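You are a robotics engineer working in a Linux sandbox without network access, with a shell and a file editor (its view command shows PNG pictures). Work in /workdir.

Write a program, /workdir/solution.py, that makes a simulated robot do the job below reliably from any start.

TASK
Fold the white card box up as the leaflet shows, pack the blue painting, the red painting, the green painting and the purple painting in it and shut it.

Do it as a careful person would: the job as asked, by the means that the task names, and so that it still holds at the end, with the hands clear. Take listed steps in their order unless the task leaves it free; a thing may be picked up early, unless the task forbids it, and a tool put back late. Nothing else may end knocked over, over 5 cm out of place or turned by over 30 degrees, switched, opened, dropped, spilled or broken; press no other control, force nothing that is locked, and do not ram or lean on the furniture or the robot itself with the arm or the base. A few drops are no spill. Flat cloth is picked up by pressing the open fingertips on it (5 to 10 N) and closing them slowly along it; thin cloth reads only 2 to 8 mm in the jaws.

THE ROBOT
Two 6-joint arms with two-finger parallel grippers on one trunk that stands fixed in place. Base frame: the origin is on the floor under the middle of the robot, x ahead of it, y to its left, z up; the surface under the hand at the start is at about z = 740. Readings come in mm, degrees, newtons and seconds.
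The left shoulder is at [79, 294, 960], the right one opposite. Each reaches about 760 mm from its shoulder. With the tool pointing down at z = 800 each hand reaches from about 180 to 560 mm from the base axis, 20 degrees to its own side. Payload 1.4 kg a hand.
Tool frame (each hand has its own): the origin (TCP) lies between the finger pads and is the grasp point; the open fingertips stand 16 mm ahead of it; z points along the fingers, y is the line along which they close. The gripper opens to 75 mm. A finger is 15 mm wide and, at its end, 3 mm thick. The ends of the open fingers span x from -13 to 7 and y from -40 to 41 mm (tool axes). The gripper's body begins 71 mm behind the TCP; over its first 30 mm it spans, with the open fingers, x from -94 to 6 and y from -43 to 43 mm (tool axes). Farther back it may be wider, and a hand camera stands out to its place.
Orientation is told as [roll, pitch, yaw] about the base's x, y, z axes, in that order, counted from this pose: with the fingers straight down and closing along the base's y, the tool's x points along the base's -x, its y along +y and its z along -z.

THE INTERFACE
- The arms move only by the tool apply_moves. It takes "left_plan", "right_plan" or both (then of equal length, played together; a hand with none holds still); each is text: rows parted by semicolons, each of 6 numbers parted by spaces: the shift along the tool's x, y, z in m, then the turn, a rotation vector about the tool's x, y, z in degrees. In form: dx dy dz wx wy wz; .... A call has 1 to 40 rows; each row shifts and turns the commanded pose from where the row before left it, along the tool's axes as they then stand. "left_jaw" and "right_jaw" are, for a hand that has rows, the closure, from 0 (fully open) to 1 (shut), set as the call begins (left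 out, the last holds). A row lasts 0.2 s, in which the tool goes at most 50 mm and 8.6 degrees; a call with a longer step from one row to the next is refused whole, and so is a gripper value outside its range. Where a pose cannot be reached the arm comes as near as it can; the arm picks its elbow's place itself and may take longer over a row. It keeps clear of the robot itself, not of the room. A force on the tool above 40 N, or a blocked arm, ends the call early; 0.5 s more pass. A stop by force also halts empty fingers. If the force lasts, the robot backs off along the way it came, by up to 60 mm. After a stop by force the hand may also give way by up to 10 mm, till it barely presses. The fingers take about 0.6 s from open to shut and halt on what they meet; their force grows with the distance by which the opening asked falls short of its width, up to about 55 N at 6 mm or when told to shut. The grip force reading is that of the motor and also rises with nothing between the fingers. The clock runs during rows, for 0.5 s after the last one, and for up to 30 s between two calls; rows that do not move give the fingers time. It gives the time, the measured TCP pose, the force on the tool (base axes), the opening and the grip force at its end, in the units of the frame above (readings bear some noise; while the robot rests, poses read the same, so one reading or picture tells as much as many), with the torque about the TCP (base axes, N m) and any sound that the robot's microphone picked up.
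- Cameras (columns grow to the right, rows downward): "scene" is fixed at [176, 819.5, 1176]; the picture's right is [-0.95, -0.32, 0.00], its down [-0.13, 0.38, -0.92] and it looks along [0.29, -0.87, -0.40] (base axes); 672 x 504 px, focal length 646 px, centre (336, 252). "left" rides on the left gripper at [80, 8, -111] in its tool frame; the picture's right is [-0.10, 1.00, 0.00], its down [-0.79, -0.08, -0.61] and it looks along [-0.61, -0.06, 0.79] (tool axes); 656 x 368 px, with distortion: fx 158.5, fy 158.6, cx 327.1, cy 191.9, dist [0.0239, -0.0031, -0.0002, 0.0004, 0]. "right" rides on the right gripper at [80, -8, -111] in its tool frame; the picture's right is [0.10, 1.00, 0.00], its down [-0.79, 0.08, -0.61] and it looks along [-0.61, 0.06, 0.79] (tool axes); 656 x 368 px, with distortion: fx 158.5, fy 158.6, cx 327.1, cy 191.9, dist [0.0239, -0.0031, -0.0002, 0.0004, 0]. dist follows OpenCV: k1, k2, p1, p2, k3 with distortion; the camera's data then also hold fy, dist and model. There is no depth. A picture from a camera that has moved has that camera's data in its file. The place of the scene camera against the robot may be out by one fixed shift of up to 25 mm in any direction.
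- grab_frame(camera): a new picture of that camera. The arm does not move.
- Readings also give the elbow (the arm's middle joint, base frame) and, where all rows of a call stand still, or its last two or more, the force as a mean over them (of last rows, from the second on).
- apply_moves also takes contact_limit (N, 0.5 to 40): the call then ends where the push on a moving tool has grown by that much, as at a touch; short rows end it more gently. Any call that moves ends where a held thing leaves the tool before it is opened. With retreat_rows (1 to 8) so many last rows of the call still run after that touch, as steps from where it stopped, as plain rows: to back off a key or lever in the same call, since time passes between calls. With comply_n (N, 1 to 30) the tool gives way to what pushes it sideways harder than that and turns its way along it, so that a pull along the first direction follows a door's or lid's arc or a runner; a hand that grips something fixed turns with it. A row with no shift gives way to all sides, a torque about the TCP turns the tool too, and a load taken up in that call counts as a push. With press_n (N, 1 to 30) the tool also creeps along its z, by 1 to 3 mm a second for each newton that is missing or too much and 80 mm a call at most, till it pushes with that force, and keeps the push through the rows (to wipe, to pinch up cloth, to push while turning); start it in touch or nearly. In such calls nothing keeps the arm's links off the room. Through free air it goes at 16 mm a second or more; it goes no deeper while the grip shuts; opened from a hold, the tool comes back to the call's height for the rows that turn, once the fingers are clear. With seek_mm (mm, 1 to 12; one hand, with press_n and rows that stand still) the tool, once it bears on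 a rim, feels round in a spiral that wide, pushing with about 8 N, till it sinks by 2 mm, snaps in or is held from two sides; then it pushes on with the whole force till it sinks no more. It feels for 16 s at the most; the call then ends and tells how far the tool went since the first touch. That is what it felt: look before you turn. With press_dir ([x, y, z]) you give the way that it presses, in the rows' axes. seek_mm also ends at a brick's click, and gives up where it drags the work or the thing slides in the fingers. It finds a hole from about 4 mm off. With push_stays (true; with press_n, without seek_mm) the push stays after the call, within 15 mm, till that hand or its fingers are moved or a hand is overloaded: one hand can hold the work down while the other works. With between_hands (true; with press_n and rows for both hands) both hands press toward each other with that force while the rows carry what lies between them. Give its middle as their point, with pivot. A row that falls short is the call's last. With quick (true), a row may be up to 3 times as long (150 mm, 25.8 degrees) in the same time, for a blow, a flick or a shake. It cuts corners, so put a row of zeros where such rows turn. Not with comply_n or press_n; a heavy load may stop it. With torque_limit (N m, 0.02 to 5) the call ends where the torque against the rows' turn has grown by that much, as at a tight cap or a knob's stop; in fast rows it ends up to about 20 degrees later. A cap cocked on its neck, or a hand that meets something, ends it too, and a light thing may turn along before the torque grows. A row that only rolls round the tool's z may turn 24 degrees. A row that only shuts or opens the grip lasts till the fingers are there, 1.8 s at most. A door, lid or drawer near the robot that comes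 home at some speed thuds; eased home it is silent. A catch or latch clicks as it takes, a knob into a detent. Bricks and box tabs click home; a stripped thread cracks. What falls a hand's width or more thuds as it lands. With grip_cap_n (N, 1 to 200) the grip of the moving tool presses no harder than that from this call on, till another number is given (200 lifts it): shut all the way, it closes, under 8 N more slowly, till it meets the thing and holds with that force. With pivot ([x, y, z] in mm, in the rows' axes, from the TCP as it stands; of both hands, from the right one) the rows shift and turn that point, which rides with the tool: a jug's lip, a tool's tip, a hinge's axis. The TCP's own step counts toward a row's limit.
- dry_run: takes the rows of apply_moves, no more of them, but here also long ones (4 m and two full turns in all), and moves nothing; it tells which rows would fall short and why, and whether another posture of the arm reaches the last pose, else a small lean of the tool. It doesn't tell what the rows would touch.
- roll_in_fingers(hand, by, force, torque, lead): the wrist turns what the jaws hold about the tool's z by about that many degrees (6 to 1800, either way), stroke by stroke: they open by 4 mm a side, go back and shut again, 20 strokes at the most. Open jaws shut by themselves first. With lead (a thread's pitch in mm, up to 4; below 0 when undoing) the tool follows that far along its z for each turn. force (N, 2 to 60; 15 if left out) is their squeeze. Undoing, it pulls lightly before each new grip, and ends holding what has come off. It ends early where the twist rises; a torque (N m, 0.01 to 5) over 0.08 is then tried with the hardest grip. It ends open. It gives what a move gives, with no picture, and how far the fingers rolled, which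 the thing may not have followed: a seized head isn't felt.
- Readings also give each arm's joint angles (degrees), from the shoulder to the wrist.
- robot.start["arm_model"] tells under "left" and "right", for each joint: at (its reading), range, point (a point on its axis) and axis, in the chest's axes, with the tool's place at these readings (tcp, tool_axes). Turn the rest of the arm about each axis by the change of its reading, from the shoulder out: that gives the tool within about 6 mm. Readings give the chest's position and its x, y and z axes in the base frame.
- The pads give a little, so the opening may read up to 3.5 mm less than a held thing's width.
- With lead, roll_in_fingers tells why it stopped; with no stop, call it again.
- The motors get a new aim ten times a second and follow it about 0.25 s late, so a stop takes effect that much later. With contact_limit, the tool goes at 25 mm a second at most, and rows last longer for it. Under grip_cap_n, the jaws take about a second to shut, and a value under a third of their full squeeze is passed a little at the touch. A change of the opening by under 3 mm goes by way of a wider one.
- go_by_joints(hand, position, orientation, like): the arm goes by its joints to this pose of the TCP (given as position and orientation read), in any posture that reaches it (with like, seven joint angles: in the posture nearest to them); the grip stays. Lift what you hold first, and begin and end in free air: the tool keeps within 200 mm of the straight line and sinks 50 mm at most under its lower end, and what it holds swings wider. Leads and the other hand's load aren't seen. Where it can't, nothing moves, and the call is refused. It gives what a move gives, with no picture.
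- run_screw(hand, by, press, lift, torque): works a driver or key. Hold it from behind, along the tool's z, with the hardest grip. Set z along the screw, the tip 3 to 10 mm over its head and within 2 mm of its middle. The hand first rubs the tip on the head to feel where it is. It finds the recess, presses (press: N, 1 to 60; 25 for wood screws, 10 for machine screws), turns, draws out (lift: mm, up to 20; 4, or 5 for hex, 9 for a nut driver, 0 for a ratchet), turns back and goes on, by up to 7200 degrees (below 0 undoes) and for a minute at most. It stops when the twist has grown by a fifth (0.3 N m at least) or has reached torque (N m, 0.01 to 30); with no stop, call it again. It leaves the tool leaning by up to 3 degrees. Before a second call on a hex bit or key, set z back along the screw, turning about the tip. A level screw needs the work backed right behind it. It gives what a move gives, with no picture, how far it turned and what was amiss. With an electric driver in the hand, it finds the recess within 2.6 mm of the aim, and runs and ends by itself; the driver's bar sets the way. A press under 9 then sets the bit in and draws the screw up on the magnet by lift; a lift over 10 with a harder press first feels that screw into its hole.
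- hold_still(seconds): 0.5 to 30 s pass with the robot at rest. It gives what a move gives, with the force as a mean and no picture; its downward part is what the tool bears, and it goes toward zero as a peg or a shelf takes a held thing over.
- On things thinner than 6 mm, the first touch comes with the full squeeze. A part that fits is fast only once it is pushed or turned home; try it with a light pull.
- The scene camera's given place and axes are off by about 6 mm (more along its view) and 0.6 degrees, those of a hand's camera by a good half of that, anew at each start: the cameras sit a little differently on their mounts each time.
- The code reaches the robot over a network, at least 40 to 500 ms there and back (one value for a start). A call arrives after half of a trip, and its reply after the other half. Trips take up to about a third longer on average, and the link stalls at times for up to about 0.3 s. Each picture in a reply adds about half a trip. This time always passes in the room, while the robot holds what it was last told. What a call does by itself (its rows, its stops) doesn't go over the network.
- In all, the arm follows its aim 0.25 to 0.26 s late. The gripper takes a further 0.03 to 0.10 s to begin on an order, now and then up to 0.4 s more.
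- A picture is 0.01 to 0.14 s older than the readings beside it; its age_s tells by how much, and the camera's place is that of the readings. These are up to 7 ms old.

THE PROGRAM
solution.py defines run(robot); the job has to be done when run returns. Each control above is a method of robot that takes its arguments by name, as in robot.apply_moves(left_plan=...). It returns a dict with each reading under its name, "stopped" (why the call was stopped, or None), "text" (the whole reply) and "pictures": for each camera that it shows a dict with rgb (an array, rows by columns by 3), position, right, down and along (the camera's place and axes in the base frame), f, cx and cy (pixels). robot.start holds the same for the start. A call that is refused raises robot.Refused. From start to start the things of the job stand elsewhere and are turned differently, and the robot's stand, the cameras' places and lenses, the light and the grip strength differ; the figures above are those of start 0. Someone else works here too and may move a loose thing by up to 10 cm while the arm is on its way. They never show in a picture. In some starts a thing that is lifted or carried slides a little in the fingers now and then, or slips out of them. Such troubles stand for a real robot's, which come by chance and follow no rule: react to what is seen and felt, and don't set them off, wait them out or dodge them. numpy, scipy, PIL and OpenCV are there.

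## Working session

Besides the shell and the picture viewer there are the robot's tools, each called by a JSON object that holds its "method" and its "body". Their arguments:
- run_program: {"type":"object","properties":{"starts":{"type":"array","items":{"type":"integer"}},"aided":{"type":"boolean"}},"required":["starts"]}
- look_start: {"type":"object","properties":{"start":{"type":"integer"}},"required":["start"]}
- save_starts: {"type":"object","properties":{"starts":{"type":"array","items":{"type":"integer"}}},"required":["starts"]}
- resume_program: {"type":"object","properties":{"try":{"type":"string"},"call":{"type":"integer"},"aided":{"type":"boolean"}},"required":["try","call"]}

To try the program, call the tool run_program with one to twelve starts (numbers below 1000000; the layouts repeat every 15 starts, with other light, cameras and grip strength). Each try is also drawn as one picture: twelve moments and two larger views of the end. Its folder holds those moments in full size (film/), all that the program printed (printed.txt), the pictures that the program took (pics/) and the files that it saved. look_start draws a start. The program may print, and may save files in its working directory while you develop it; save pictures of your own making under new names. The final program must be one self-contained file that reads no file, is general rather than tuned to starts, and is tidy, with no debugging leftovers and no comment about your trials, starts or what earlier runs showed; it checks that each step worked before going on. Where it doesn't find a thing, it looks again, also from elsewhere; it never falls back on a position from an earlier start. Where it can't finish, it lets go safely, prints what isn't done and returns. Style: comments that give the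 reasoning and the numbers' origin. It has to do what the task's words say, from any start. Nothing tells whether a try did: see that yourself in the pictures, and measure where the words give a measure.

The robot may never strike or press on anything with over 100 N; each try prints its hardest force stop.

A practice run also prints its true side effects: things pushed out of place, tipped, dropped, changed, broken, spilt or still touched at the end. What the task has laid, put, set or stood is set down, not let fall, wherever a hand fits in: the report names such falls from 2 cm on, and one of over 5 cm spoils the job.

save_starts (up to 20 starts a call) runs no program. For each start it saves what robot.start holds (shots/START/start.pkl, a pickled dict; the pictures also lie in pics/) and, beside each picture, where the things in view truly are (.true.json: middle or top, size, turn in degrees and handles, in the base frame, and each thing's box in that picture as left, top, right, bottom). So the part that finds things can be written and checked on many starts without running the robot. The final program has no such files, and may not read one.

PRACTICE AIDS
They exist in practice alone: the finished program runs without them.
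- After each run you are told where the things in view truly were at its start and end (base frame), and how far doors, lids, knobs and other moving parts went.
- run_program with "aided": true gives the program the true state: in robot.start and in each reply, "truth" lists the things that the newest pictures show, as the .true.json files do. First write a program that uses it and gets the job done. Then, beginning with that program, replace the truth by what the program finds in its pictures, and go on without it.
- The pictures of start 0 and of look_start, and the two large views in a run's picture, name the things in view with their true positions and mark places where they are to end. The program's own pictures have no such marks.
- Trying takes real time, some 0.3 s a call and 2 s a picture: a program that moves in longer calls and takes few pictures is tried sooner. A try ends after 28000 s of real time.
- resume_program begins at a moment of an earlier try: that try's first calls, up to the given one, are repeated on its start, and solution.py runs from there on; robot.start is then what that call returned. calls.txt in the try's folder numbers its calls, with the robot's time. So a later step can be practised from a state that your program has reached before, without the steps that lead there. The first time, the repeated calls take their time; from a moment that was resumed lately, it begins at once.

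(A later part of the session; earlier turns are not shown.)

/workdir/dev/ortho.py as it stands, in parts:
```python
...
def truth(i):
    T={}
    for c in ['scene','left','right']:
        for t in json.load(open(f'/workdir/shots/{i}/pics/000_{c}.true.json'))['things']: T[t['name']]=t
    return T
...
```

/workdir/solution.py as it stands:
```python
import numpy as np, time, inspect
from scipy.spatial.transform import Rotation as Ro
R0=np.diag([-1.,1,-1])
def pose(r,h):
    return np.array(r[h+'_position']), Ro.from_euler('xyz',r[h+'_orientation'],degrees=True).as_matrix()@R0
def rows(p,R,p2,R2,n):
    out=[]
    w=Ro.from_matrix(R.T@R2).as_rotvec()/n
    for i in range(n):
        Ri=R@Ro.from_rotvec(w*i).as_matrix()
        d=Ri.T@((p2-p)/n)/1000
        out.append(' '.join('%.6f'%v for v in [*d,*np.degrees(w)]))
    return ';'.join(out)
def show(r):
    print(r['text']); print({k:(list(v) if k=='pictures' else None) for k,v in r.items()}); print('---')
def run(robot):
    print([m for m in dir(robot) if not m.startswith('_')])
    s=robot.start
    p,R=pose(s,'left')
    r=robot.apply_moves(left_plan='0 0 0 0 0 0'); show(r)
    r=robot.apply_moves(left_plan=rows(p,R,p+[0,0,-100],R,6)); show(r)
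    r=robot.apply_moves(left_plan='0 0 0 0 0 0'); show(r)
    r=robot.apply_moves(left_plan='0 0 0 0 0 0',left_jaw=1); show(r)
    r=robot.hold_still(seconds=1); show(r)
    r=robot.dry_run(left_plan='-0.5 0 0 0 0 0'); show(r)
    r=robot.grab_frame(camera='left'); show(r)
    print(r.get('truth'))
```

View /tmp/a.png

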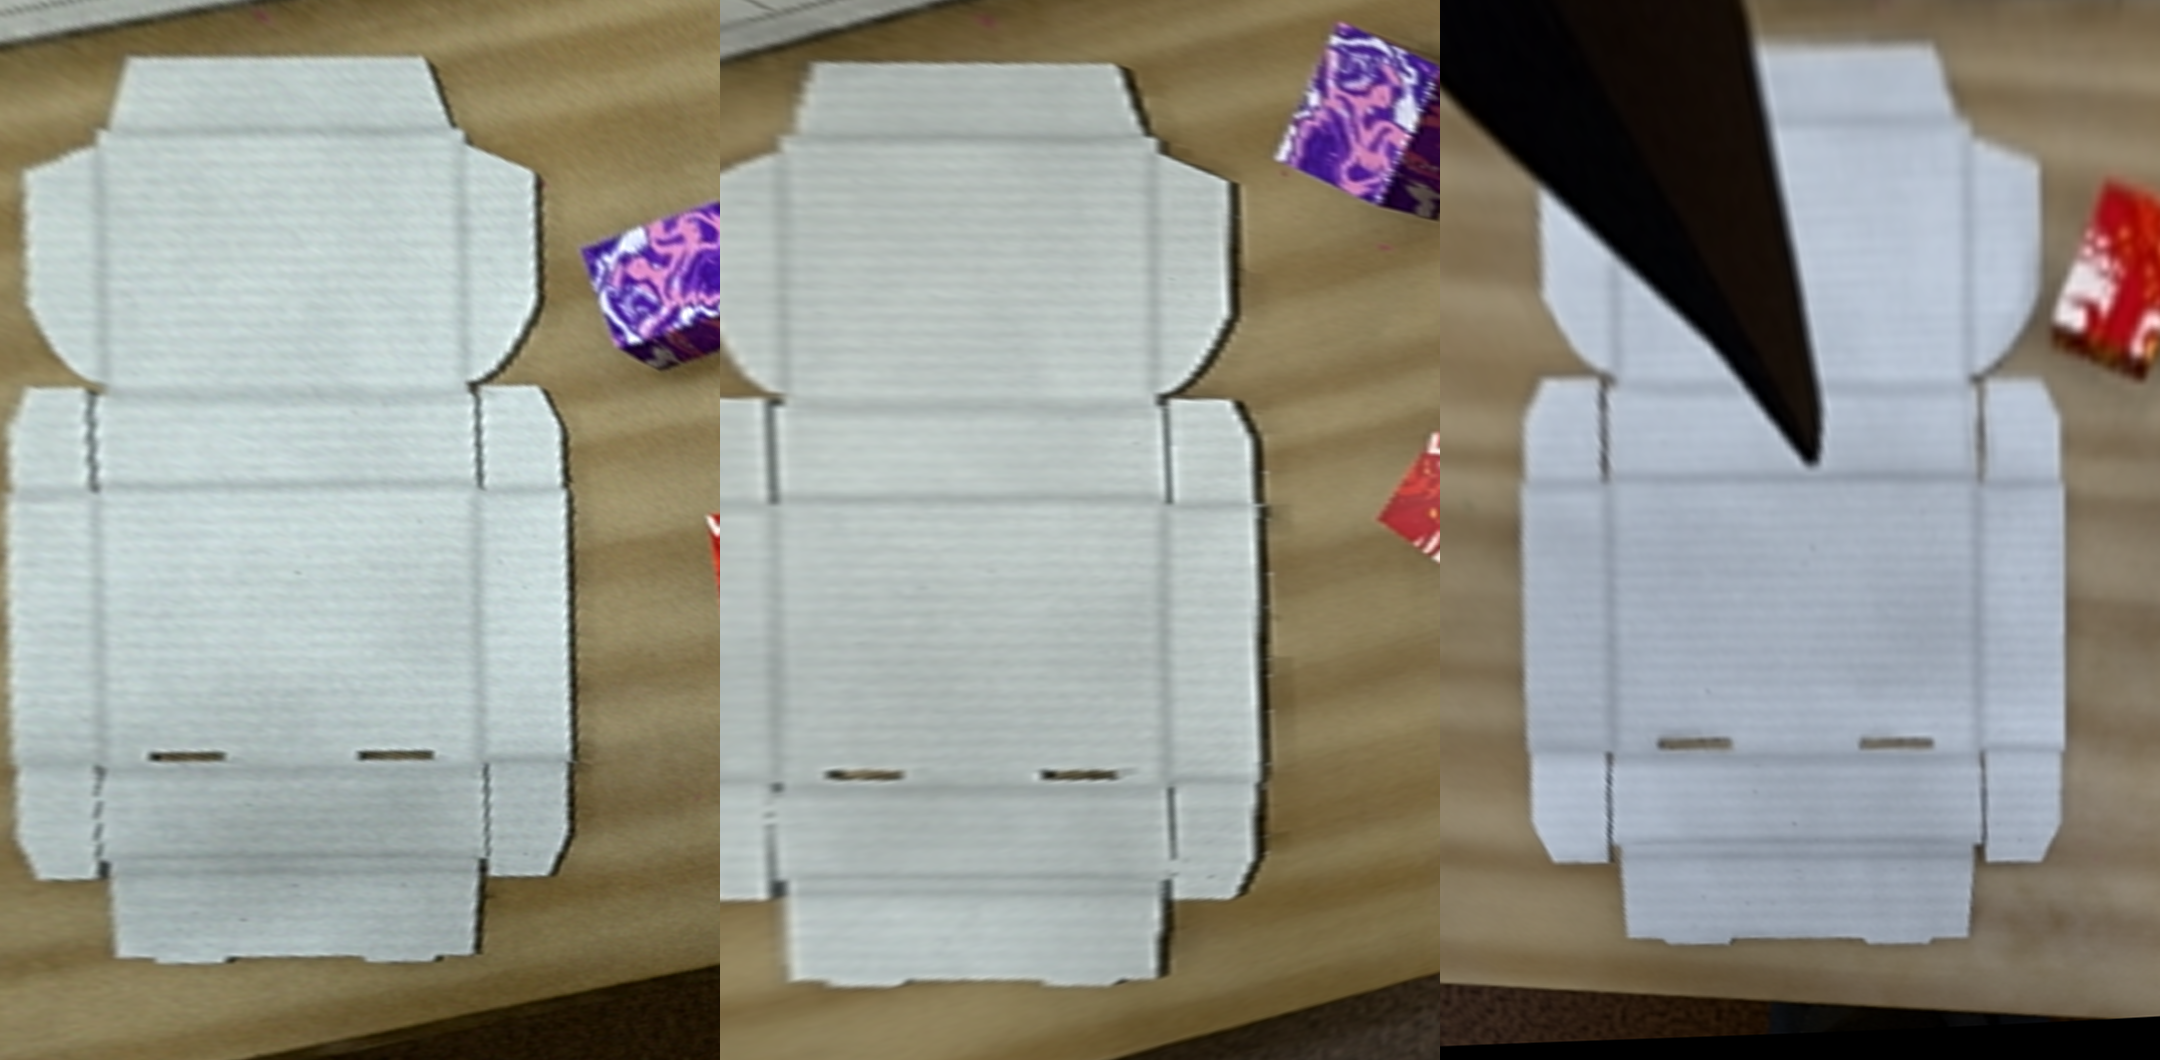

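```bash
cd /workdir; cat > dev/kin.py <<'E'
import numpy as np
from scipy.spatial.transform import Rotation as Ro
def rot(axis,deg):
    a=np.asarray(axis,float); return Ro.from_rotvec(a/np.linalg.norm(a)*np.radians(deg)).as_matrix()
def tf(R=None,p=None):
    T=np.eye(4)
    if R is not None: T[:3,:3]=R
    if p is not None: T[:3,3]=p
    return T
def inv(T): return tf(T[:3,:3].T,-T[:3,:3].T@T[:3,3])
def ap(T,P): return np.asarray(P,float)@T[:3,:3].T+T[:3,3]
def about(axis,deg,point):
    R=rot(axis,deg); point=np.asarray(point,float); return tf(R,point-R@point)
DOWN=np.diag([-1.,1,-1])
def read_pose(r,h): return tf(Ro.from_euler('xyz',r[h+'_orientation'],degrees=True).as_matrix()@DOWN,r[h+'_position'])
USED=[0,1,3,4,5,6]
class Chain:
    def __init__(s,start,h):
        m=start['arm_model'][h]; c=np.array([0,0,960.])
        s.q0=np.array(m['at'])[USED]; s.lim=np.array(m['range'])[USED]
        s.pt=np.array(m['point'])[USED]+c; s.ax=np.array(m['axis'])[USED]; s.ax/=np.linalg.norm(s.ax,axis=1)[:,None]
        s.T0=tf(Ro.from_matrix(np.array(m['tool_axes']).T).as_matrix(),np.array(m['tcp'])+c)
    def fk(s,q,full=False):
        T=np.eye(4); P=[];A=[]
        for i in range(6):
            P.append(ap(T,s.pt[i])); A.append(T[:3,:3]@s.ax[i])
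            T=T@about(s.ax[i],q[i]-s.q0[i],s.pt[i])
        T=T@s.T0
        return (T,np.array(P),np.array(A)) if full else T
    def jac(s,q):
        T,P,A=s.fk(q,True); return T,np.vstack([np.cross(A,T[:3,3]-P).T,A.T])
    def ik(s,G,q=None):
        q=(s.q0 if q is None else q).copy()
        for _ in range(40):
            T,J=s.jac(q); e=np.r_[G[:3,3]-T[:3,3],200*Ro.from_matrix(G[:3,:3]@T[:3,:3].T).as_rotvec()]; J[3:]*=200
            if np.linalg.norm(e)<0.02: break
            d=np.degrees(np.linalg.solve(J.T@J+25*np.eye(6),J.T@e)); q+=d*min(1,25/np.abs(d).max())
        return q,np.linalg.norm(e)
E
python3 - <<'E'
import sys; sys.path.insert(0,'dev')
from kin import *
import pickle
np.set_printoptions(precision=2,suppress=True)
for i in [0,3]:
  s=pickle.load(open(f'shots/{i}/start.pkl','rb'))
  for h in ['left','right']:
    c=Chain(s,h)
    T,P,A=c.fk(np.array([0,0,90,0,90,0.]),True)
    print(h,P,A,T,sep='\n')
    p=s['pictures'][h]; C=tf(np.array([p['right'],p['down'],p['along']]).T,p['position']); print(inv(read_pose(s,h))@C, p['f'],p['cx'],p['cy'],p['dist'])
E
```

```text
left
[[  60.    300.    919.1 ]
 [  80.02  300.    960.  ]
 [  80.    299.93 1224.01]
 [ 325.04  299.96 1283.97]
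 [ 399.    299.99 1323.43]
 [ 434.34  300.02 1283.93]]
[[ 0.  0. -1.]
 [-0.  1.  0.]
 [-0.  1.  0.]
 [-0.  1.  0.]
 [-0. -0.  1.]
 [-1. -0.  0.]]
[[  -0.      0.      1.    565.27]
 [  -0.      1.     -0.    300.04]
 [  -1.     -0.     -0.   1239.9 ]
 [   0.      0.      0.      1.  ]]
[[  -0.1    -0.79   -0.61   80.84]
 [   1.     -0.08   -0.06    8.43]
 [  -0.     -0.61    0.79 -109.82]
 [   0.      0.      0.      1.  ]] 158.5 327.1 191.9 [ 0.02 -0.   -0.    0.    0.  ]
right
[[  60.   -300.    919.1 ]
 [  80.   -299.92  960.  ]
 [  79.97 -300.01 1224.03]
 [ 324.99 -300.01 1283.95]
 [ 398.93 -300.07 1323.46]
 [ 434.29 -300.04 1283.92]]
[[ 0.  0.  1.]
 [ 0.  1.  0.]
 [ 0.  1. -0.]
 [ 0.  1. -0.]
 [-0.  0. -1.]
 [ 1. -0. -0.]]
[[  -0.      0.      1.    565.22]
 [   0.      1.     -0.   -299.99]
 [  -1.      0.     -0.   1239.93]
 [   0.      0.      0.      1.  ]]
[[   0.1    -0.79   -0.61   80.65]
 [   1.      0.08    0.06   -6.96]
 [  -0.     -0.61    0.79 -111.26]
 [   0.      0.      0.      1.  ]] 158.5 327.1 191.9 [ 0.02 -0.   -0.    0.    0.  ]
left
[[  60.    300.    919.1 ]
 [  80.01  299.99  960.  ]
 [  79.95  299.94 1224.  ]
 [ 325.02  300.03 1284.02]
 [ 398.98  299.98 1323.51]
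 [ 434.33  300.03 1283.97]]
[[ 0.  0. -1.]
 [-0.  1.  0.]
 [-0.  1.  0.]
 [-0.  1. -0.]
 [-0. -0.  1.]
 [-1.  0. -0.]]
[[   0.     -0.      1.    565.26]
 [   0.      1.      0.    300.02]
 [  -1.      0.      0.   1239.99]
 [   0.      0.      0.      1.  ]]
[[  -0.09   -0.79   -0.61   80.45]
 [   1.     -0.07   -0.06    8.45]
 [   0.     -0.61    0.79 -109.72]
 [   0.      0.      0.      1.  ]] 158.5 327.1 191.9 [ 0.02 -0.   -0.    0.    0.  ]
right
[[  60.   -300.    919.1 ]
 [  80.03 -299.96  960.  ]
 [  80.07 -299.98 1223.97]
 [ 325.02 -299.98 1284.03]
 [ 399.   -300.02 1323.47]
 [ 434.32 -300.08 1284.04]]
[[ 0.  0.  1.]
 [ 0.  1.  0.]
 [ 0.  1. -0.]
 [ 0.  1. -0.]
 [ 0. -0. -1.]
 [ 1. -0.  0.]]
[[   0.      0.      1.    565.32]
 [   0.      1.     -0.   -300.09]
 [  -1.      0.      0.   1240.02]
 [   0.      0.      0.      1.  ]]
[[   0.1    -0.79   -0.61   79.34]
 [   1.      0.08    0.06   -7.7 ]
 [  -0.     -0.61    0.79 -110.94]
 [   0.      0.      0.      1.  ]] 158.5 327.1 191.9 [ 0.02 -0.   -0.    0.    0.  ]
```

```bash
cd /workdir; cat > dev/p_core.py <<'E'
import numpy as np
import cv2
from scipy.spatial.transform import Rotation as Ro

HANDS = ('left', 'right')
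TABLE = 740.0
X, Y, Z = np.eye(3)


def rot(axis, deg):
    axis = np.asarray(axis, float)
    return cv2.Rodrigues(axis / np.linalg.norm(axis) * np.radians(deg))[0]


def rotvec(R):
    return np.degrees(Ro.from_matrix(R).as_rotvec())


def tf(R=None, p=None):
    T = np.eye(4)
    if R is not None:
        T[:3, :3] = R
    if p is not None:
        T[:3, 3] = p
    return T


def inv(T):
    return tf(T[:3, :3].T, -T[:3, :3].T @ T[:3, 3])


def ap(T, P):
    return np.asarray(P, float) @ T[:3, :3].T + T[:3, 3]


def about(axis, deg, point):
    R = rot(axis, deg)
    point = np.asarray(point, float)
    return tf(R, point - R @ point)


def shifted(T, d):
    return tf(T[:3, :3], T[:3, 3] + np.asarray(d, float))


def blend(A, B, t):
    w = Ro.from_matrix(A[:3, :3].T @ B[:3, :3]).as_rotvec()
    return tf(A[:3, :3] @ cv2.Rodrigues(w * t)[0], A[:3, 3] * (1 - t) + B[:3, 3] * t)


def wrap(a):
    return (a + 180.0) % 360.0 - 180.0


DOWN = np.diag([-1.0, 1.0, -1.0])
SIGN = {'left': -1.0, 'right': 1.0}
HOME = np.array([[0.0, 0, 1], [0, 1, 0], [-1, 0, 0]])
LIMITS = np.array([[-148, 173], [-88, 118], [2, 175], [-88, 88], [2, 178], [-118, 118.0]])
UPPER, FORE, WRIST = 264.0, np.array([245.0, 60.0]), 74.0
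WRIST_TO_TCP = np.array([44.0, 0.0, 166.3])


def arm_base(hand):
    return np.array([60.0, -300.0 * SIGN[hand], 960.0])


def forward(hand, q):
    """Tool pose, and each joint's point and axis, for six joint angles."""
    s = SIGN[hand]
    R1 = rot(Z, s * q[0])
    R2 = R1 @ rot(Y, q[1])
    R3 = R2 @ rot(Y, q[2] - 90)
    R4 = R3 @ rot(Y, q[3])
    R5 = R4 @ rot(Z, -s * (q[4] - 90))
    R = R5 @ rot(X, s * q[5]) @ HOME
    base = arm_base(hand)
    shoulder = base + R1 @ [20, 0, 0]
    elbow = shoulder + R2 @ [0, 0, UPPER]
    fourth = elbow + R3 @ [FORE[0], 0, FORE[1]]
    wrist = fourth + R4 @ [WRIST, 0, 0]
    points = np.array([base, shoulder, elbow, fourth, wrist, wrist])
    axes = np.array([s * Z, R1[:, 1], R1[:, 1], R1[:, 1], -s * R4[:, 2], s * R5[:, 0]])
    return tf(R, wrist + R @ WRIST_TO_TCP), points, axes


def inverse(hand, T):
    """Joint angles (elbow up) for a tool pose, and the least room (degrees) left to a joint's end."""
    s = SIGN[hand]
    w = T[:3, 3] - T[:3, :3] @ WRIST_TO_TCP - arm_base(hand)
    yaw = np.degrees(np.arctan2(w[1], w[0]))
    M = rot(Z, -yaw) @ T[:3, :3] @ HOME.T
    side = np.degrees(np.arcsin(np.clip(M[1, 0], -1, 1)))
    pitch = np.degrees(np.arctan2(-M[2, 0], M[0, 0]))
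    if pitch < -90:
        pitch += 360
    roll = np.degrees(np.arctan2(-M[1, 2], M[1, 1]))
    r = np.hypot(w[0], w[1]) - 20 - WRIST * np.cos(np.radians(pitch))
    h = w[2] + WRIST * np.sin(np.radians(pitch))
    d, fore = np.hypot(r, h), np.hypot(*FORE)
    bend = np.degrees(np.arccos(np.clip((d * d - UPPER ** 2 - fore ** 2) / (2 * UPPER * fore), -1, 1)))
    lean = np.degrees(np.arctan2(r, h) - np.arctan2(fore * np.sin(np.radians(bend)), UPPER + fore * np.cos(np.radians(bend))))
    elbow = bend + np.degrees(np.arctan2(FORE[1], FORE[0]))
    q = np.array([s * yaw, lean, elbow, pitch - lean - elbow + 90, 90 - s * side, s * roll])
    room = min((q - LIMITS[:, 0]).min(), (LIMITS[:, 1] - q).min(), bend - 15 - max(0, d - UPPER - fore))
    return q, room


def read_pose(reply, hand):
    R = Ro.from_euler('xyz', reply[hand + '_orientation'], degrees=True).as_matrix() @ DOWN
    return tf(R, reply[hand + '_position'])


def tool(p, yaw=0.0, pitch=0.0, roll=0.0):
    """pitch > 0: fingers point forward (away from the camera's side); roll > 0: fingers point to the left."""
    return tf(rot(Z, yaw) @ rot(Y, -pitch) @ rot(X, roll) @ DOWN, p)
E
cat > dev/p_devmove.py <<'E'

import pickle, os
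class Bot:
    def __init__(s, robot):
        s.robot=robot; s.r=dict(robot.start); s.cmd={h:read_pose(s.r,h) for h in HANDS}; s.n=0; s.log=[]; s.truth={}
        s.f=open('log.txt','w'); s.take(robot.start)
    def say(s,*a):
        print(*a,file=s.f,flush=True)
    def take(s,r):
        s.r.update(r)
        for t in r.get('truth',[]) or []: s.truth[t['name'].replace('white card box ','')]=t
    def pose(s,h): return read_pose(s.r,h)
    def move(s,paths,jaw={},mm=25,deg=6,rest=0,tag='',**kw):
        paths={h:([p] if isinstance(p,np.ndarray) else p) for h,p in paths.items()}
        n=max(len(p) for p in paths.values()); steps={h:[] for h in paths}; cur={h:s.cmd[h] for h in paths}
        for i in range(n):
            goal={h:p[min(i,len(p)-1)] for h,p in paths.items()}
            k=int(np.ceil(max(1,*[max(np.linalg.norm(goal[h][:3,3]-cur[h][:3,3])/mm,np.linalg.norm(rotvec(cur[h][:3,:3].T@goal[h][:3,:3]))/deg) for h in paths])))
            for h in paths: steps[h]+=[blend(cur[h],goal[h],(j+1)/k) for j in range(k)]
            cur=goal
        for h in paths: steps[h]+=[steps[h][-1]]*rest
        N=len(next(iter(steps.values())))
        for a in range(0,N,40):
            args=dict(kw)
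            for h in paths:
                rows=[];T=s.cmd[h]
                for G in steps[h][a:a+40]:
                    D=inv(T)@G; rows.append(' '.join('%.6f'%v for v in [*D[:3,3]/1000,*rotvec(D[:3,:3])])); T=G
                args[h+'_plan']=';'.join(rows); s.cmd[h]=T
                if h in jaw: args[h+'_jaw']=jaw[h]
            r=s.robot.apply_moves(**args); s.take(r); s.n+=1
            for h in paths:
                T=s.pose(h)
                s.say('%d %s %s p'%(s.n,tag,h[0]),np.round(T[:3,3],1),'err',np.round(T[:3,3]-s.cmd[h][:3,3],1),np.round(rotvec(T[:3,:3]@s.cmd[h][:3,:3].T),1),'F',r[h+'_wrist_force'],'w',r[h+'_gripper_width'],'room %.0f'%inverse(h,s.cmd[h])[1])
            extra=[l for l in r['text'].split('\n') if not any(l.startswith(k) for k in ('time_s','left_','right_','left joints','right joints','chest'))]
            if extra: s.say('   TEXT',extra)
            if r['stopped']:
                for h in paths: s.cmd[h]=s.pose(h)
                return r
        return r
    def snap(s,c,tag=''):
        r=s.robot.grab_frame(camera=c); s.take({k:v for k,v in r.items() if k=='truth'}); s.n+=1
        p=r['pictures'][c]
        pickle.dump(dict(pic=p,cam=c,tag=tag,r={k:v for k,v in s.r.items() if k not in('pictures','truth')},cmd=dict(s.cmd),truth=dict(s.truth)),open('snap_%03d.pkl'%s.n,'wb'))
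        return p
    def angles(s):
        s.say('   ANG',{k:t['now'] for k,t in s.truth.items() if 'now' in t and abs(t['now'])>0.5}, s.truth['white card box']['centre'],s.truth['white card box']['yaw'],s.truth['white card box']['tilt'])
    def box(s):
        b=s.truth['white card box']; return tf(rot(Z,b['yaw']),[*b['centre'][:2],TABLE])
E
cat > dev/e1.py <<'E'

def run(robot):
    b=Bot(robot); b.say(os.getcwd(),os.listdir('.'),os.path.exists('/workdir/dev'))
    B=b.box()
    L,Rr='left','right'
    b.move({Rr:tool([330,-380,960])})
    for T in [tool([400,0,800],-29),tool([480,-40,800],-29,20),tool([350,30,790],-29,-20),tool([400,0,800],-110),tool([400,0,800],50),tool([400,0,800],-29,0,-30),tool([400,0,800],-29,0,30),tool([400,0,880],-29),tool([400,0,800],-29)]:
        b.move({L:T},rest=2); b.snap(L)
    b.move({L:tool([330,380,960])})
    for T in [tool([400,0,800],-29),tool([400,0,800],40),tool([400,0,800],120),tool([400,0,800],40,30),tool([400,0,800],40,0,30),tool([400,0,800],40,0,-30)]:
        b.move({Rr:T},rest=2); b.snap(Rr)
    b.move({Rr:tool([330,-380,960])})
    # leaflet
    b.move({L:tool([620,20,1000],-10,40)},rest=2); b.snap(L)
    b.move({L:tool([680,20,1020],-10,60)},rest=2); b.snap(L)
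    # gripper in front of the scene camera
    b.move({L:tool([330,380,960])})
    for y in [18,-27,-72,-100]:
        b.move({L:tool([300,440,970],y)},rest=2); b.snap('scene')
    b.move({L:tool([300,440,970],-72)},jaw={L:1},rest=4); b.snap('scene'); b.snap(L)
    b.move({L:tool([300,440,970],18)},rest=2); b.snap('scene')
    b.move({L:tool([300,440,970],100)},rest=2); b.snap('scene')
E
cat > dev/mk.sh <<'E'
#!/bin/bash
cd /workdir/dev; cat "$@" > ../solution.py; python3 -m py_compile ../solution.py
E
chmod +x dev/mk.sh; dev/mk.sh p_core.py p_devmove.py e1.py
python3 - <<'E'
import sys; sys.path.insert(0,'dev')
from p_core import *
import pickle
np.set_printoptions(precision=2,suppress=True)
for i in [0,3]:
  s=pickle.load(open(f'shots/{i}/start.pkl','rb'))
  for h in HANDS:
    q=np.delete(s[h+'_joint angles'],2); print(q,inverse(h,read_pose(s,h)), forward(h,q)[0][:3,3]-s[h+'_position'])
    q=np.array([20,30,100,20,50,70.]); print(inverse(h,forward(h,q)[0]))
E
```

```text
[18.3 16.6 91.7 71.2 90.4 18.4] (array([18.32, 16.63, 91.63, 71.23, 90.38, 18.42]), np.float64(16.770078784496548)) [-0.11  0.25 -0.11]
(array([ 20.,  30., 100.,  20.,  50.,  70.]), np.float64(48.0))
[34.2 20.9 81.  78.  90.3 33.9] (array([34.15, 20.91, 81.09, 77.94, 90.28, 33.85]), np.float64(10.05795159309649)) [-0.01  0.27  0.43]
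(array([ 20.,  30., 100.,  20.,  50.,  70.]), np.float64(48.0))
[14.1 11.  99.3 70.7 89.9 14.1] (array([14.19, 10.99, 99.26, 70.68, 89.97, 14.08]), np.float64(17.322685522512145)) [-0.23  0.24 -0.18]
(array([ 20.,  30., 100.,  20.,  50.,  70.]), np.float64(48.0))
[47.5 23.6 77.  79.1 89.8 47.2] (array([47.51, 23.64, 76.95, 79.19, 89.8 , 47.22]), np.float64(8.809848664726587)) [ 0.19  0.05 -0.01]
(array([ 20.,  30., 100.,  20.,  50.,  70.]), np.float64(48.0))
```

{"method": "run_program", "body": {"starts": [0], "aided": true}}

```text
start 0: the program ran to its end; ended at 91 s after 53 calls; force stops 0; side effects: none; picture: runs/004_start0/film.png
truly, at the start (base frame, mm): white card box middle [398.0, 3.0, 741.0], turned -119.0 degrees; blue painting middle [256.0, 295.0, 748.0], turned 66.0 degrees; white card box inside top [400.0, 2.0, 743.0], turned -119.0 degrees; red painting middle [271.0, -252.0, 748.0], turned 109.0 degrees; green painting middle [384.0, 279.0, 748.0], turned -129.0 degrees; purple painting middle [421.0, -230.0, 748.0], turned -145.0 degrees; white card box left front ear middle [373.0, 147.0, 741.0], turned to -0.0 degrees (shut 90.0, open 0.0); white card box right side middle [343.0, -96.0, 741.0], turned to 0.0 degrees (shut 90.0, open 0.0); white card box right front ear middle [262.0, -50.0, 741.0], turned to -0.0 degrees (shut 90.0, open 0.0); white card box left side middle [454.0, 101.0, 741.0], turned to 0.0 degrees (shut 90.0, open 0.0); white card box inner wall middle [276.0, 72.0, 741.0], turned to 0.0 degrees (shut 90.0, open 0.0); white card box wall top middle [298.0, 60.0, 741.0], turned to -0.0 degrees (shut 90.0, open 0.0); white card box right back ear middle [421.0, -140.0, 741.0], turned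 to 0.0 degrees (shut 90.0, open 0.0); white card box front wall middle [319.0, 47.0, 741.0], turned to -0.0 degrees (shut 90.0, open 0.0); white card box back wall middle [477.0, -42.0, 741.0], turned to -0.0 degrees (shut 90.0, open 0.0); white card box right lid wing middle [504.0, -175.0, 741.0], turned to 0.0 degrees (shut 90.0, open 0.0)
truly, at the end (base frame, mm): white card box middle [398.0, 3.0, 741.0], turned -119.0 degrees; blue painting middle [256.0, 295.0, 748.0], turned 66.0 degrees; white card box inside top [400.0, 2.0, 743.0], turned -119.0 degrees; red painting middle [271.0, -252.0, 748.0], turned 109.0 degrees; green painting middle [384.0, 279.0, 748.0], turned -129.0 degrees; purple painting middle [421.0, -230.0, 748.0], turned -145.0 degrees; yellow divider middle [323.0, -575.0, 785.0], turned -90.0 degrees; red divider middle [365.0, -575.0, 785.0], turned -90.0 degrees; blue divider middle [405.0, -575.0, 785.0], turned -90.0 degrees; gold roller middle [326.0, 579.0, 761.0], turned 37.0 degrees; red divider middle [447.0, -575.0, 785.0], turned -90.0 degrees; divider rack middle [406.0, -575.0, 751.0], turned -90.0 degrees; silver roller middle [391.0, 590.0, 761.0], turned 8.0 degrees; yellow divider middle [489.0, -575.0, 785.0], turned -90.0 degrees; roller rest middle [396.0, 590.0, 746.0], turned -90.0 degrees; white card box right back ear middle [421.0, -140.0, 741.0], turned to 0.0 degrees (shut 90.0, open 0.0)
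truly, parts that move: white card box left front ear turns from 90 (shut) to 0 (open) degrees: -0 at the start, -0 to -0 on the way, -0 at the end; white card box right side turns from 90 (shut) to 0 (open) degrees: 0 at the start, 0 to 0 on the way, 0 at the end; white card box right front ear turns from 90 (shut) to 0 (open) degrees: -0 at the start, -0 to -0 on the way, -0 at the end; white card box left side turns from 90 (shut) to 0 (open) degrees: 0 at the start, 0 to 0 on the way, 0 at the end; white card box inner wall turns from 90 (shut) to 0 (open) degrees: 0 at the start, 0 to 0 on the way, -0 at the end; white card box wall top turns from 90 (shut) to 0 (open) degrees: -0 at the start, -0 to -0 on the way, -0 at the end; white card box right back ear turns from 90 (shut) to 0 (open) degrees: 0 at the start, 0 to 0 on the way, 0 at the end; white card box front wall turns from 90 (shut) to 0 (open) degrees: -0 at the start, -0 to -0 on the way, -0 at the end
```

```bash
cd /workdir; ls runs/004_start0 | head -40 | tr '\n' ' '; cut -c1-200 runs/004_start0/log.txt; cat > dev/sheet.py <<'E'
import sys,glob,cv2,numpy as np
# sheet.py run cols scale file-patterns...
run=glob.glob('/workdir/runs/%03d_*'%int(sys.argv[1]))[0]; cols=int(sys.argv[2]); sc=float(sys.argv[3])
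fs=[]
for p in sys.argv[4:]: fs+=sorted(glob.glob(run+'/pics/'+p+'.png'))
ims=[]
for f in fs:
    im=cv2.imread(f); im=cv2.resize(im,None,fx=sc,fy=sc,interpolation=cv2.INTER_CUBIC if sc>1 else cv2.INTER_AREA); cv2.putText(im,f.split('/')[-1][:-4],(5,18),0,0.6,(0,255,255),2); ims.append(im)
H=max(i.shape[0] for i in ims);W=max(i.shape[1] for i in ims)
S=np.zeros((H*((len(ims)+cols-1)//cols),W*cols,3),np.uint8)
for k,im in enumerate(ims): S[k//cols*H:k//cols*H+im.shape[0],k%cols*W:k%cols*W+im.shape[1]]=im
cv2.imwrite('/tmp/a.png',S); print(len(fs),S.shape)
E
ls runs/004_start0/pics/*.png | xargs -n1 basename | tr '\n' ' '; python3 dev/sheet.py 4 3 0.9 '00[1-9]_left' '01*_left' '02*_left' '02*_right' '03*_right'
```

```text
calls.txt film film.png log.txt pics printed.txt snap_003.pkl snap_005.pkl snap_007.pkl snap_009.pkl snap_011.pkl snap_013.pkl snap_015.pkl snap_017.pkl snap_019.pkl snap_022.pkl snap_024.pkl snap_026.pkl snap_028.pkl snap_030.pkl snap_032.pkl snap_035.pkl snap_037.pkl snap_040.pkl snap_042.pkl snap_044.pkl snap_046.pkl snap_048.pkl snap_049.pkl snap_051.pkl snap_053.pkl solution.py /workdir/runs/004_start0 ['log.txt', '.link', 'solution.py', 'printed.txt', 'pics'] True
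1  r p [ 328.7 -379.6  961.4] err [-1.3  0.4  1.4] [-0.4  0.4 -0.1] F [-0.1, 1.0, -0.1] w 75.1 room 16
2  l p [4.021e+02 1.000e-01 8.024e+02] err [2.1 0.1 2.4] [-0.4 -0.5  0.4] F [-3.0, 2.1, 0.1] w 75.1 room 23
4  l p [477.9 -43.1 804.2] err [-2.1 -3.1  4.2] [-0.3 -0.  -0.1] F [-3.6, 1.8, 0.3] w 75.1 room 24
6  l p [363.5  18.9 786. ] err [ 13.5 -11.1  -4. ] [-2.7 -3.7 -0.1] F [-0.6, 0.2, -1.1] w 75.1 room 3
8  l p [399.9   3.3 792.5] err [-0.1  3.3 -7.5] [0.9 0.3 0.3] F [2.3, -0.9, -0.4] w 75.1 room 30
10  l p [ 3.965e+02 -2.000e-01  7.938e+02] err [-3.5 -0.2 -6.2] [ 0.6  0.8 -0.6] F [1.4, -1.6, 0.5] w 75.1 room 32
12  l p [3.993e+02 2.000e-01 8.020e+02] err [-0.7  0.2  2. ] [ 0.2 -0.7  0.4] F [-1.3, 0.7, 0.1] w 75.1 room 31
14  l p [422.4 -25.2 793.3] err [ 22.4 -25.2  -6.7] [-7.7 -6.2  0.2] F [-3.9, 4.9, -0.5] w 75.1 room -16
16  l p [404.3  -4.9 880.3] err [ 4.3 -4.9  0.3] [-0.3 -1.2  0.2] F [2.5, -1.3, 0.1] w 75.1 room 7
18  l p [ 4.003e+02 -6.000e-01  7.995e+02] err [ 0.3 -0.6 -0.5] [ 0.4 -0.3  0.2] F [0.5, -0.1, 0.2] w 75.1 room 23
20  l p [329.3 379.6 954.5] err [-0.7 -0.4 -5.5] [0.1 0.8 0.1] F [-0.1, -1.1, 0.1] w 75.1 room 16
21  r p [402.8   1.3 803.2] err [2.8 1.3 3.2] [ 0.5 -0.6  0.1] F [0.5, 0.4, -0.2] w 75.1 room 30
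23  r p [ 4.026e+02 -2.000e-01  8.043e+02] err [ 2.6 -0.2  4.3] [ 0.3 -0.3 -0.3] F [-1.4, -0.9, 0.7] w 75.1 room 23
25  r p [400.5  -1.3 794.9] err [ 0.5 -1.3 -5.1] [-0.7  0.5 -0.8] F [1.5, 1.5, -0.4] w 75.1 room 31
27  r p [397.2   0.9 796.5] err [-2.8  0.9 -3.5] [-0.3  0.6  0.6] F [0.9, 0.9, -0.7] w 75.1 room 69
29  r p [3.992e+02 8.000e-01 8.047e+02] err [-0.8  0.8  4.7] [-0.1 -0.3 -0.1] F [-2.9, -0.4, 0.3] w 75.1 room 18
31  r p [400.4   1.3 805. ] err [0.4 1.3 5. ] [0.6 0.  0.1] F [-1.0, -1.8, 1.0] w 75.1 room 15
33  r p [ 326.4 -377.4  960. ] err [-3.6  2.6  0. ] [-0.2  0.1 -0.3] F [-2.3, 0.5, -1.1] w 75.1 room 16
34  l p [ 579.    74.3 1002.4] err [-41.   54.3   2.4] [-0.5  4.4  1.4] F [-3.1, 1.3, 0.7] w 75.1 room -51
   TEXT ["left hand out of reach, approached as far as the arm can: row 17 (row 17: the arm can't take that pose from this posture; short by 20.0 mm and 2.0 degrees)"]
36  l p [635.9  74.4 988. ] err [-44.1  54.4 -32. ] [1.3 8.3 1.3] F [5.6, -1.8, 1.7] w 75.1 room -26
38  l p [275.2 423.8 987.1] err [-54.8  43.8  27.1] [0.6 5.2 1.8] F [2.0, 0.2, 1.8] w 75.1 room 16
39  l p [243.  482.4 999. ] err [-57.   42.4  29. ] [0.5 5.3 1.2] F [-2.3, -1.8, -0.9] w 75.1 room 14
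41  l p [243.8 485.6 997.9] err [-56.2  45.6  27.9] [0.3 6.  2.1] F [1.1, 1.6, 0.1] w 75.1 room 14
43  l p [244.4 485.1 998.6] err [-55.6  45.1  28.6] [0.7 5.5 2.1] F [1.2, 0.7, 1.0] w 75.1 room 15
45  l p [244.8 482.8 998.4] err [-55.2  42.8  28.4] [ 1.1  6.  16.1] F [0.7, -0.2, -0.6] w 75.1 room -5
   TEXT ['left hand out of reach, approached as far as the arm can: row 3 (row 3: joint 6 at its end (1 is at the shoulder); short by 2.0 mm and 3.0 degrees)']
47  l p [241.6 482.3 999.1] err [-58.4  42.3  29.1] [ 1.4  5.7 15.7] F [-1.8, -0.8, -1.5] w 0.0 room 15
50  l p [243.6 481.3 999.1] err [-56.4  41.3  29.1] [ 1.2  5.7 15.6] F [-1.1, -1.3, -1.0] w 0.0 room 14
52  l p [245.9 483.  998. ] err [-54.1  43.   28. ] [ 1.   5.7 15.2] F [1.9, 1.7, -0.1] w 0.0 room 15
000_left.png 000_right.png 000_scene.png 004_left.png 006_left.png 008_left.png 011_left.png 014_left.png 016_left.png 019_left.png 021_left.png 023_left.png 027_right.png 030_right.png 032_right.png 035_right.png 037_right.png 040_right.png 044_left.png 046_left.png 050_scene.png 052_scene.png 054_scene.png 056_scene.png 058_scene.png 059_left.png 061_scene.png 063_scene.png 14 (1655, 1770, 3)
```

View /tmp/a.png

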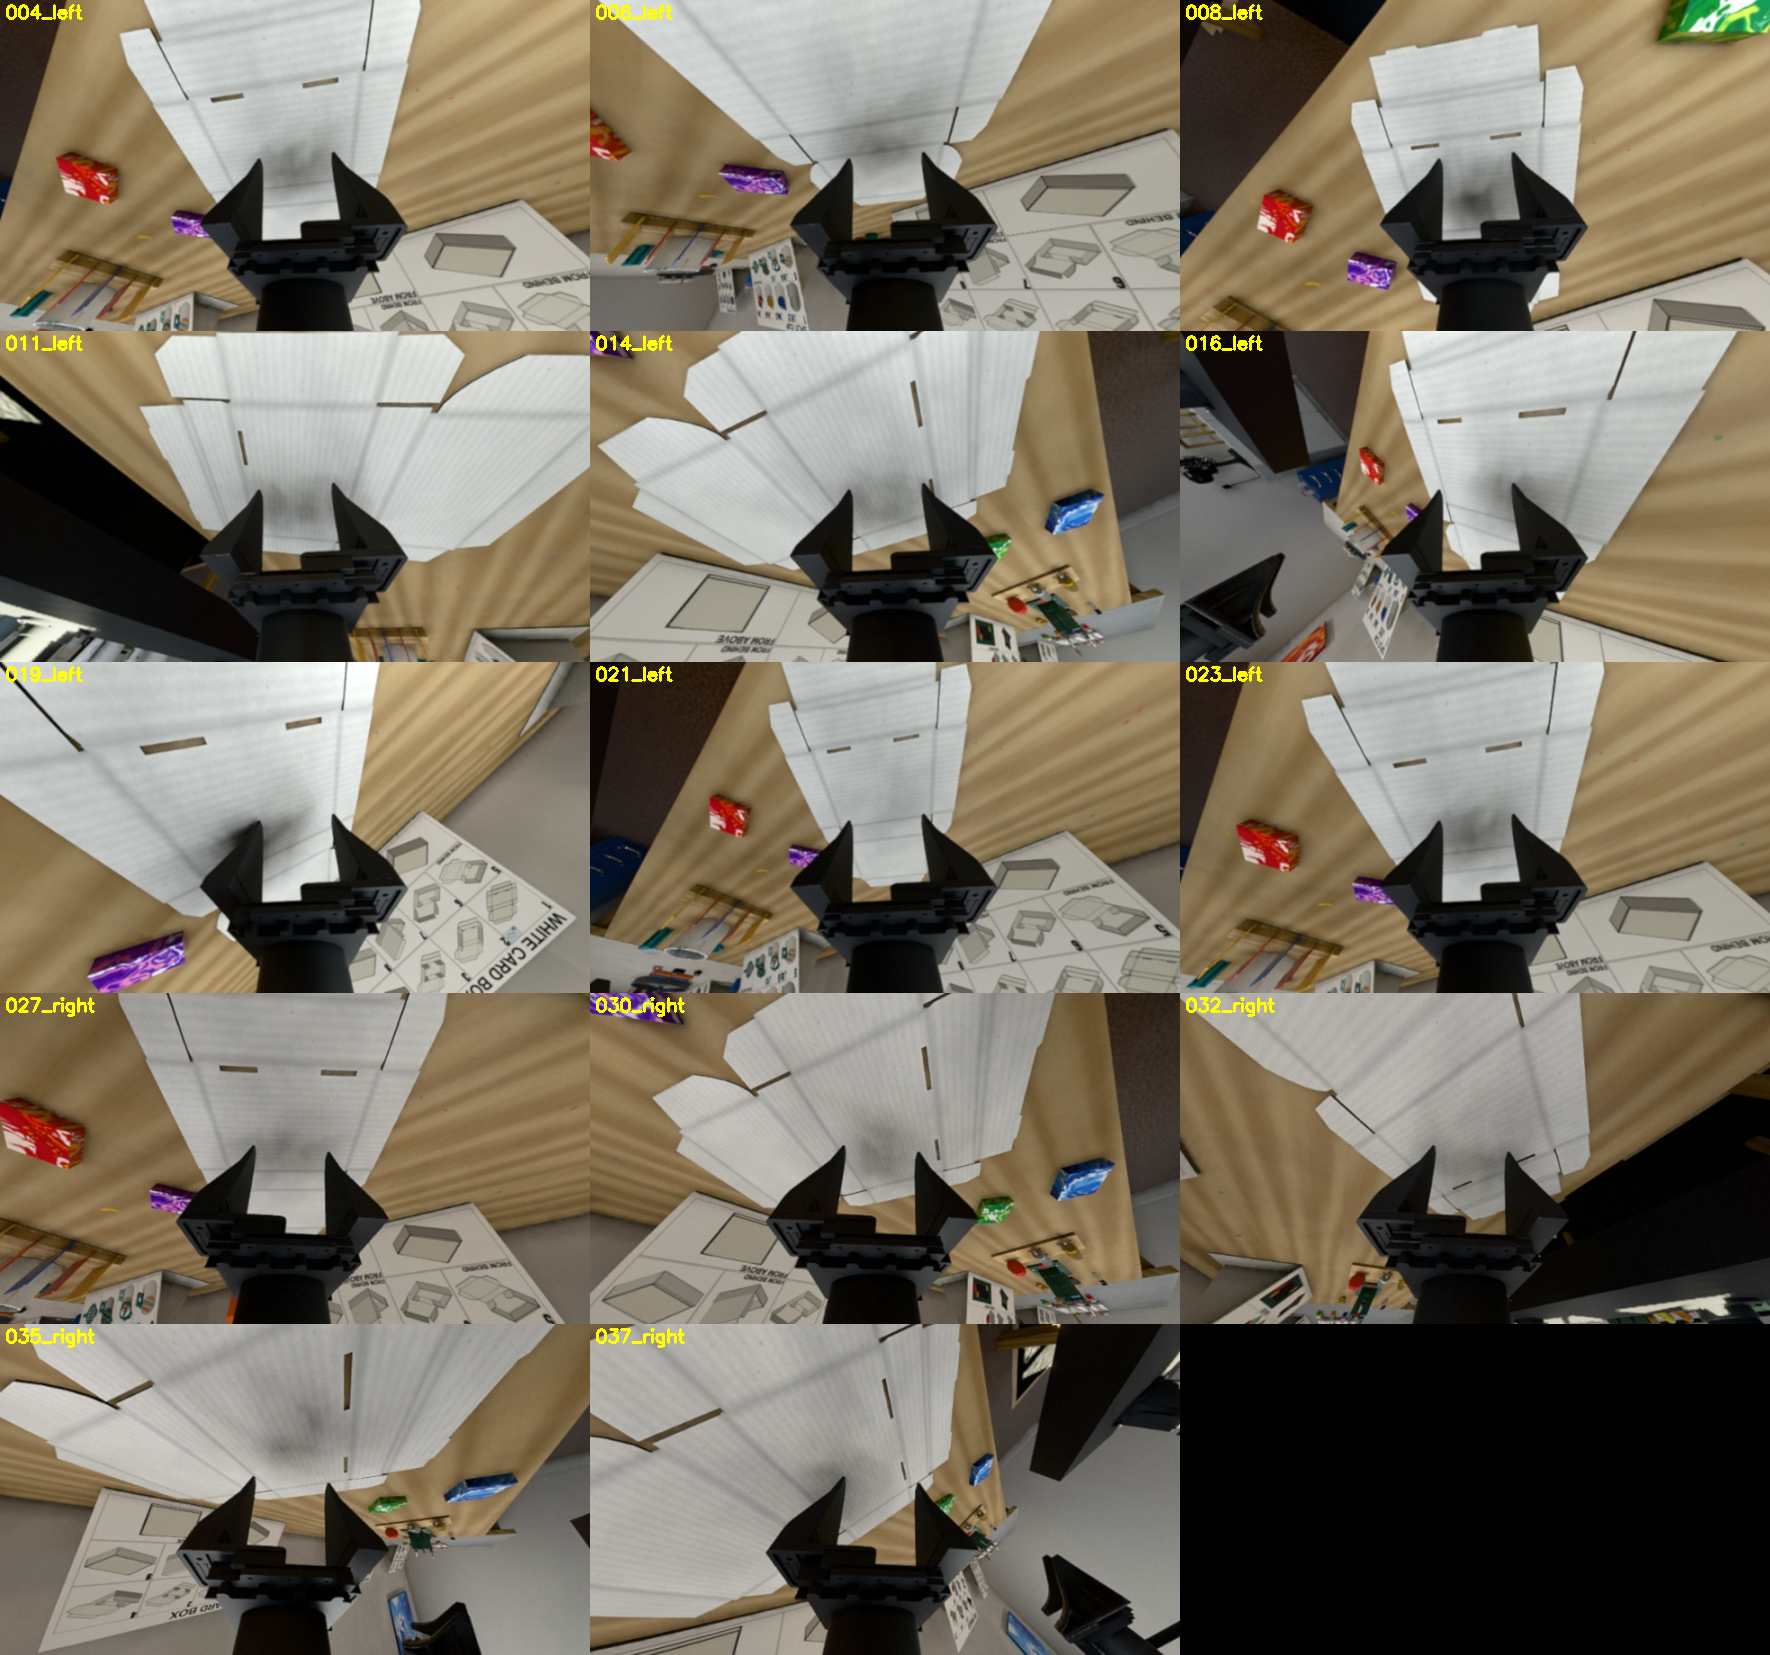

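```bash
cd /workdir; python3 dev/sheet.py 4 3 1 '05*_scene' '06*_scene' 
```

```text
7 (1512, 2016, 3)
```

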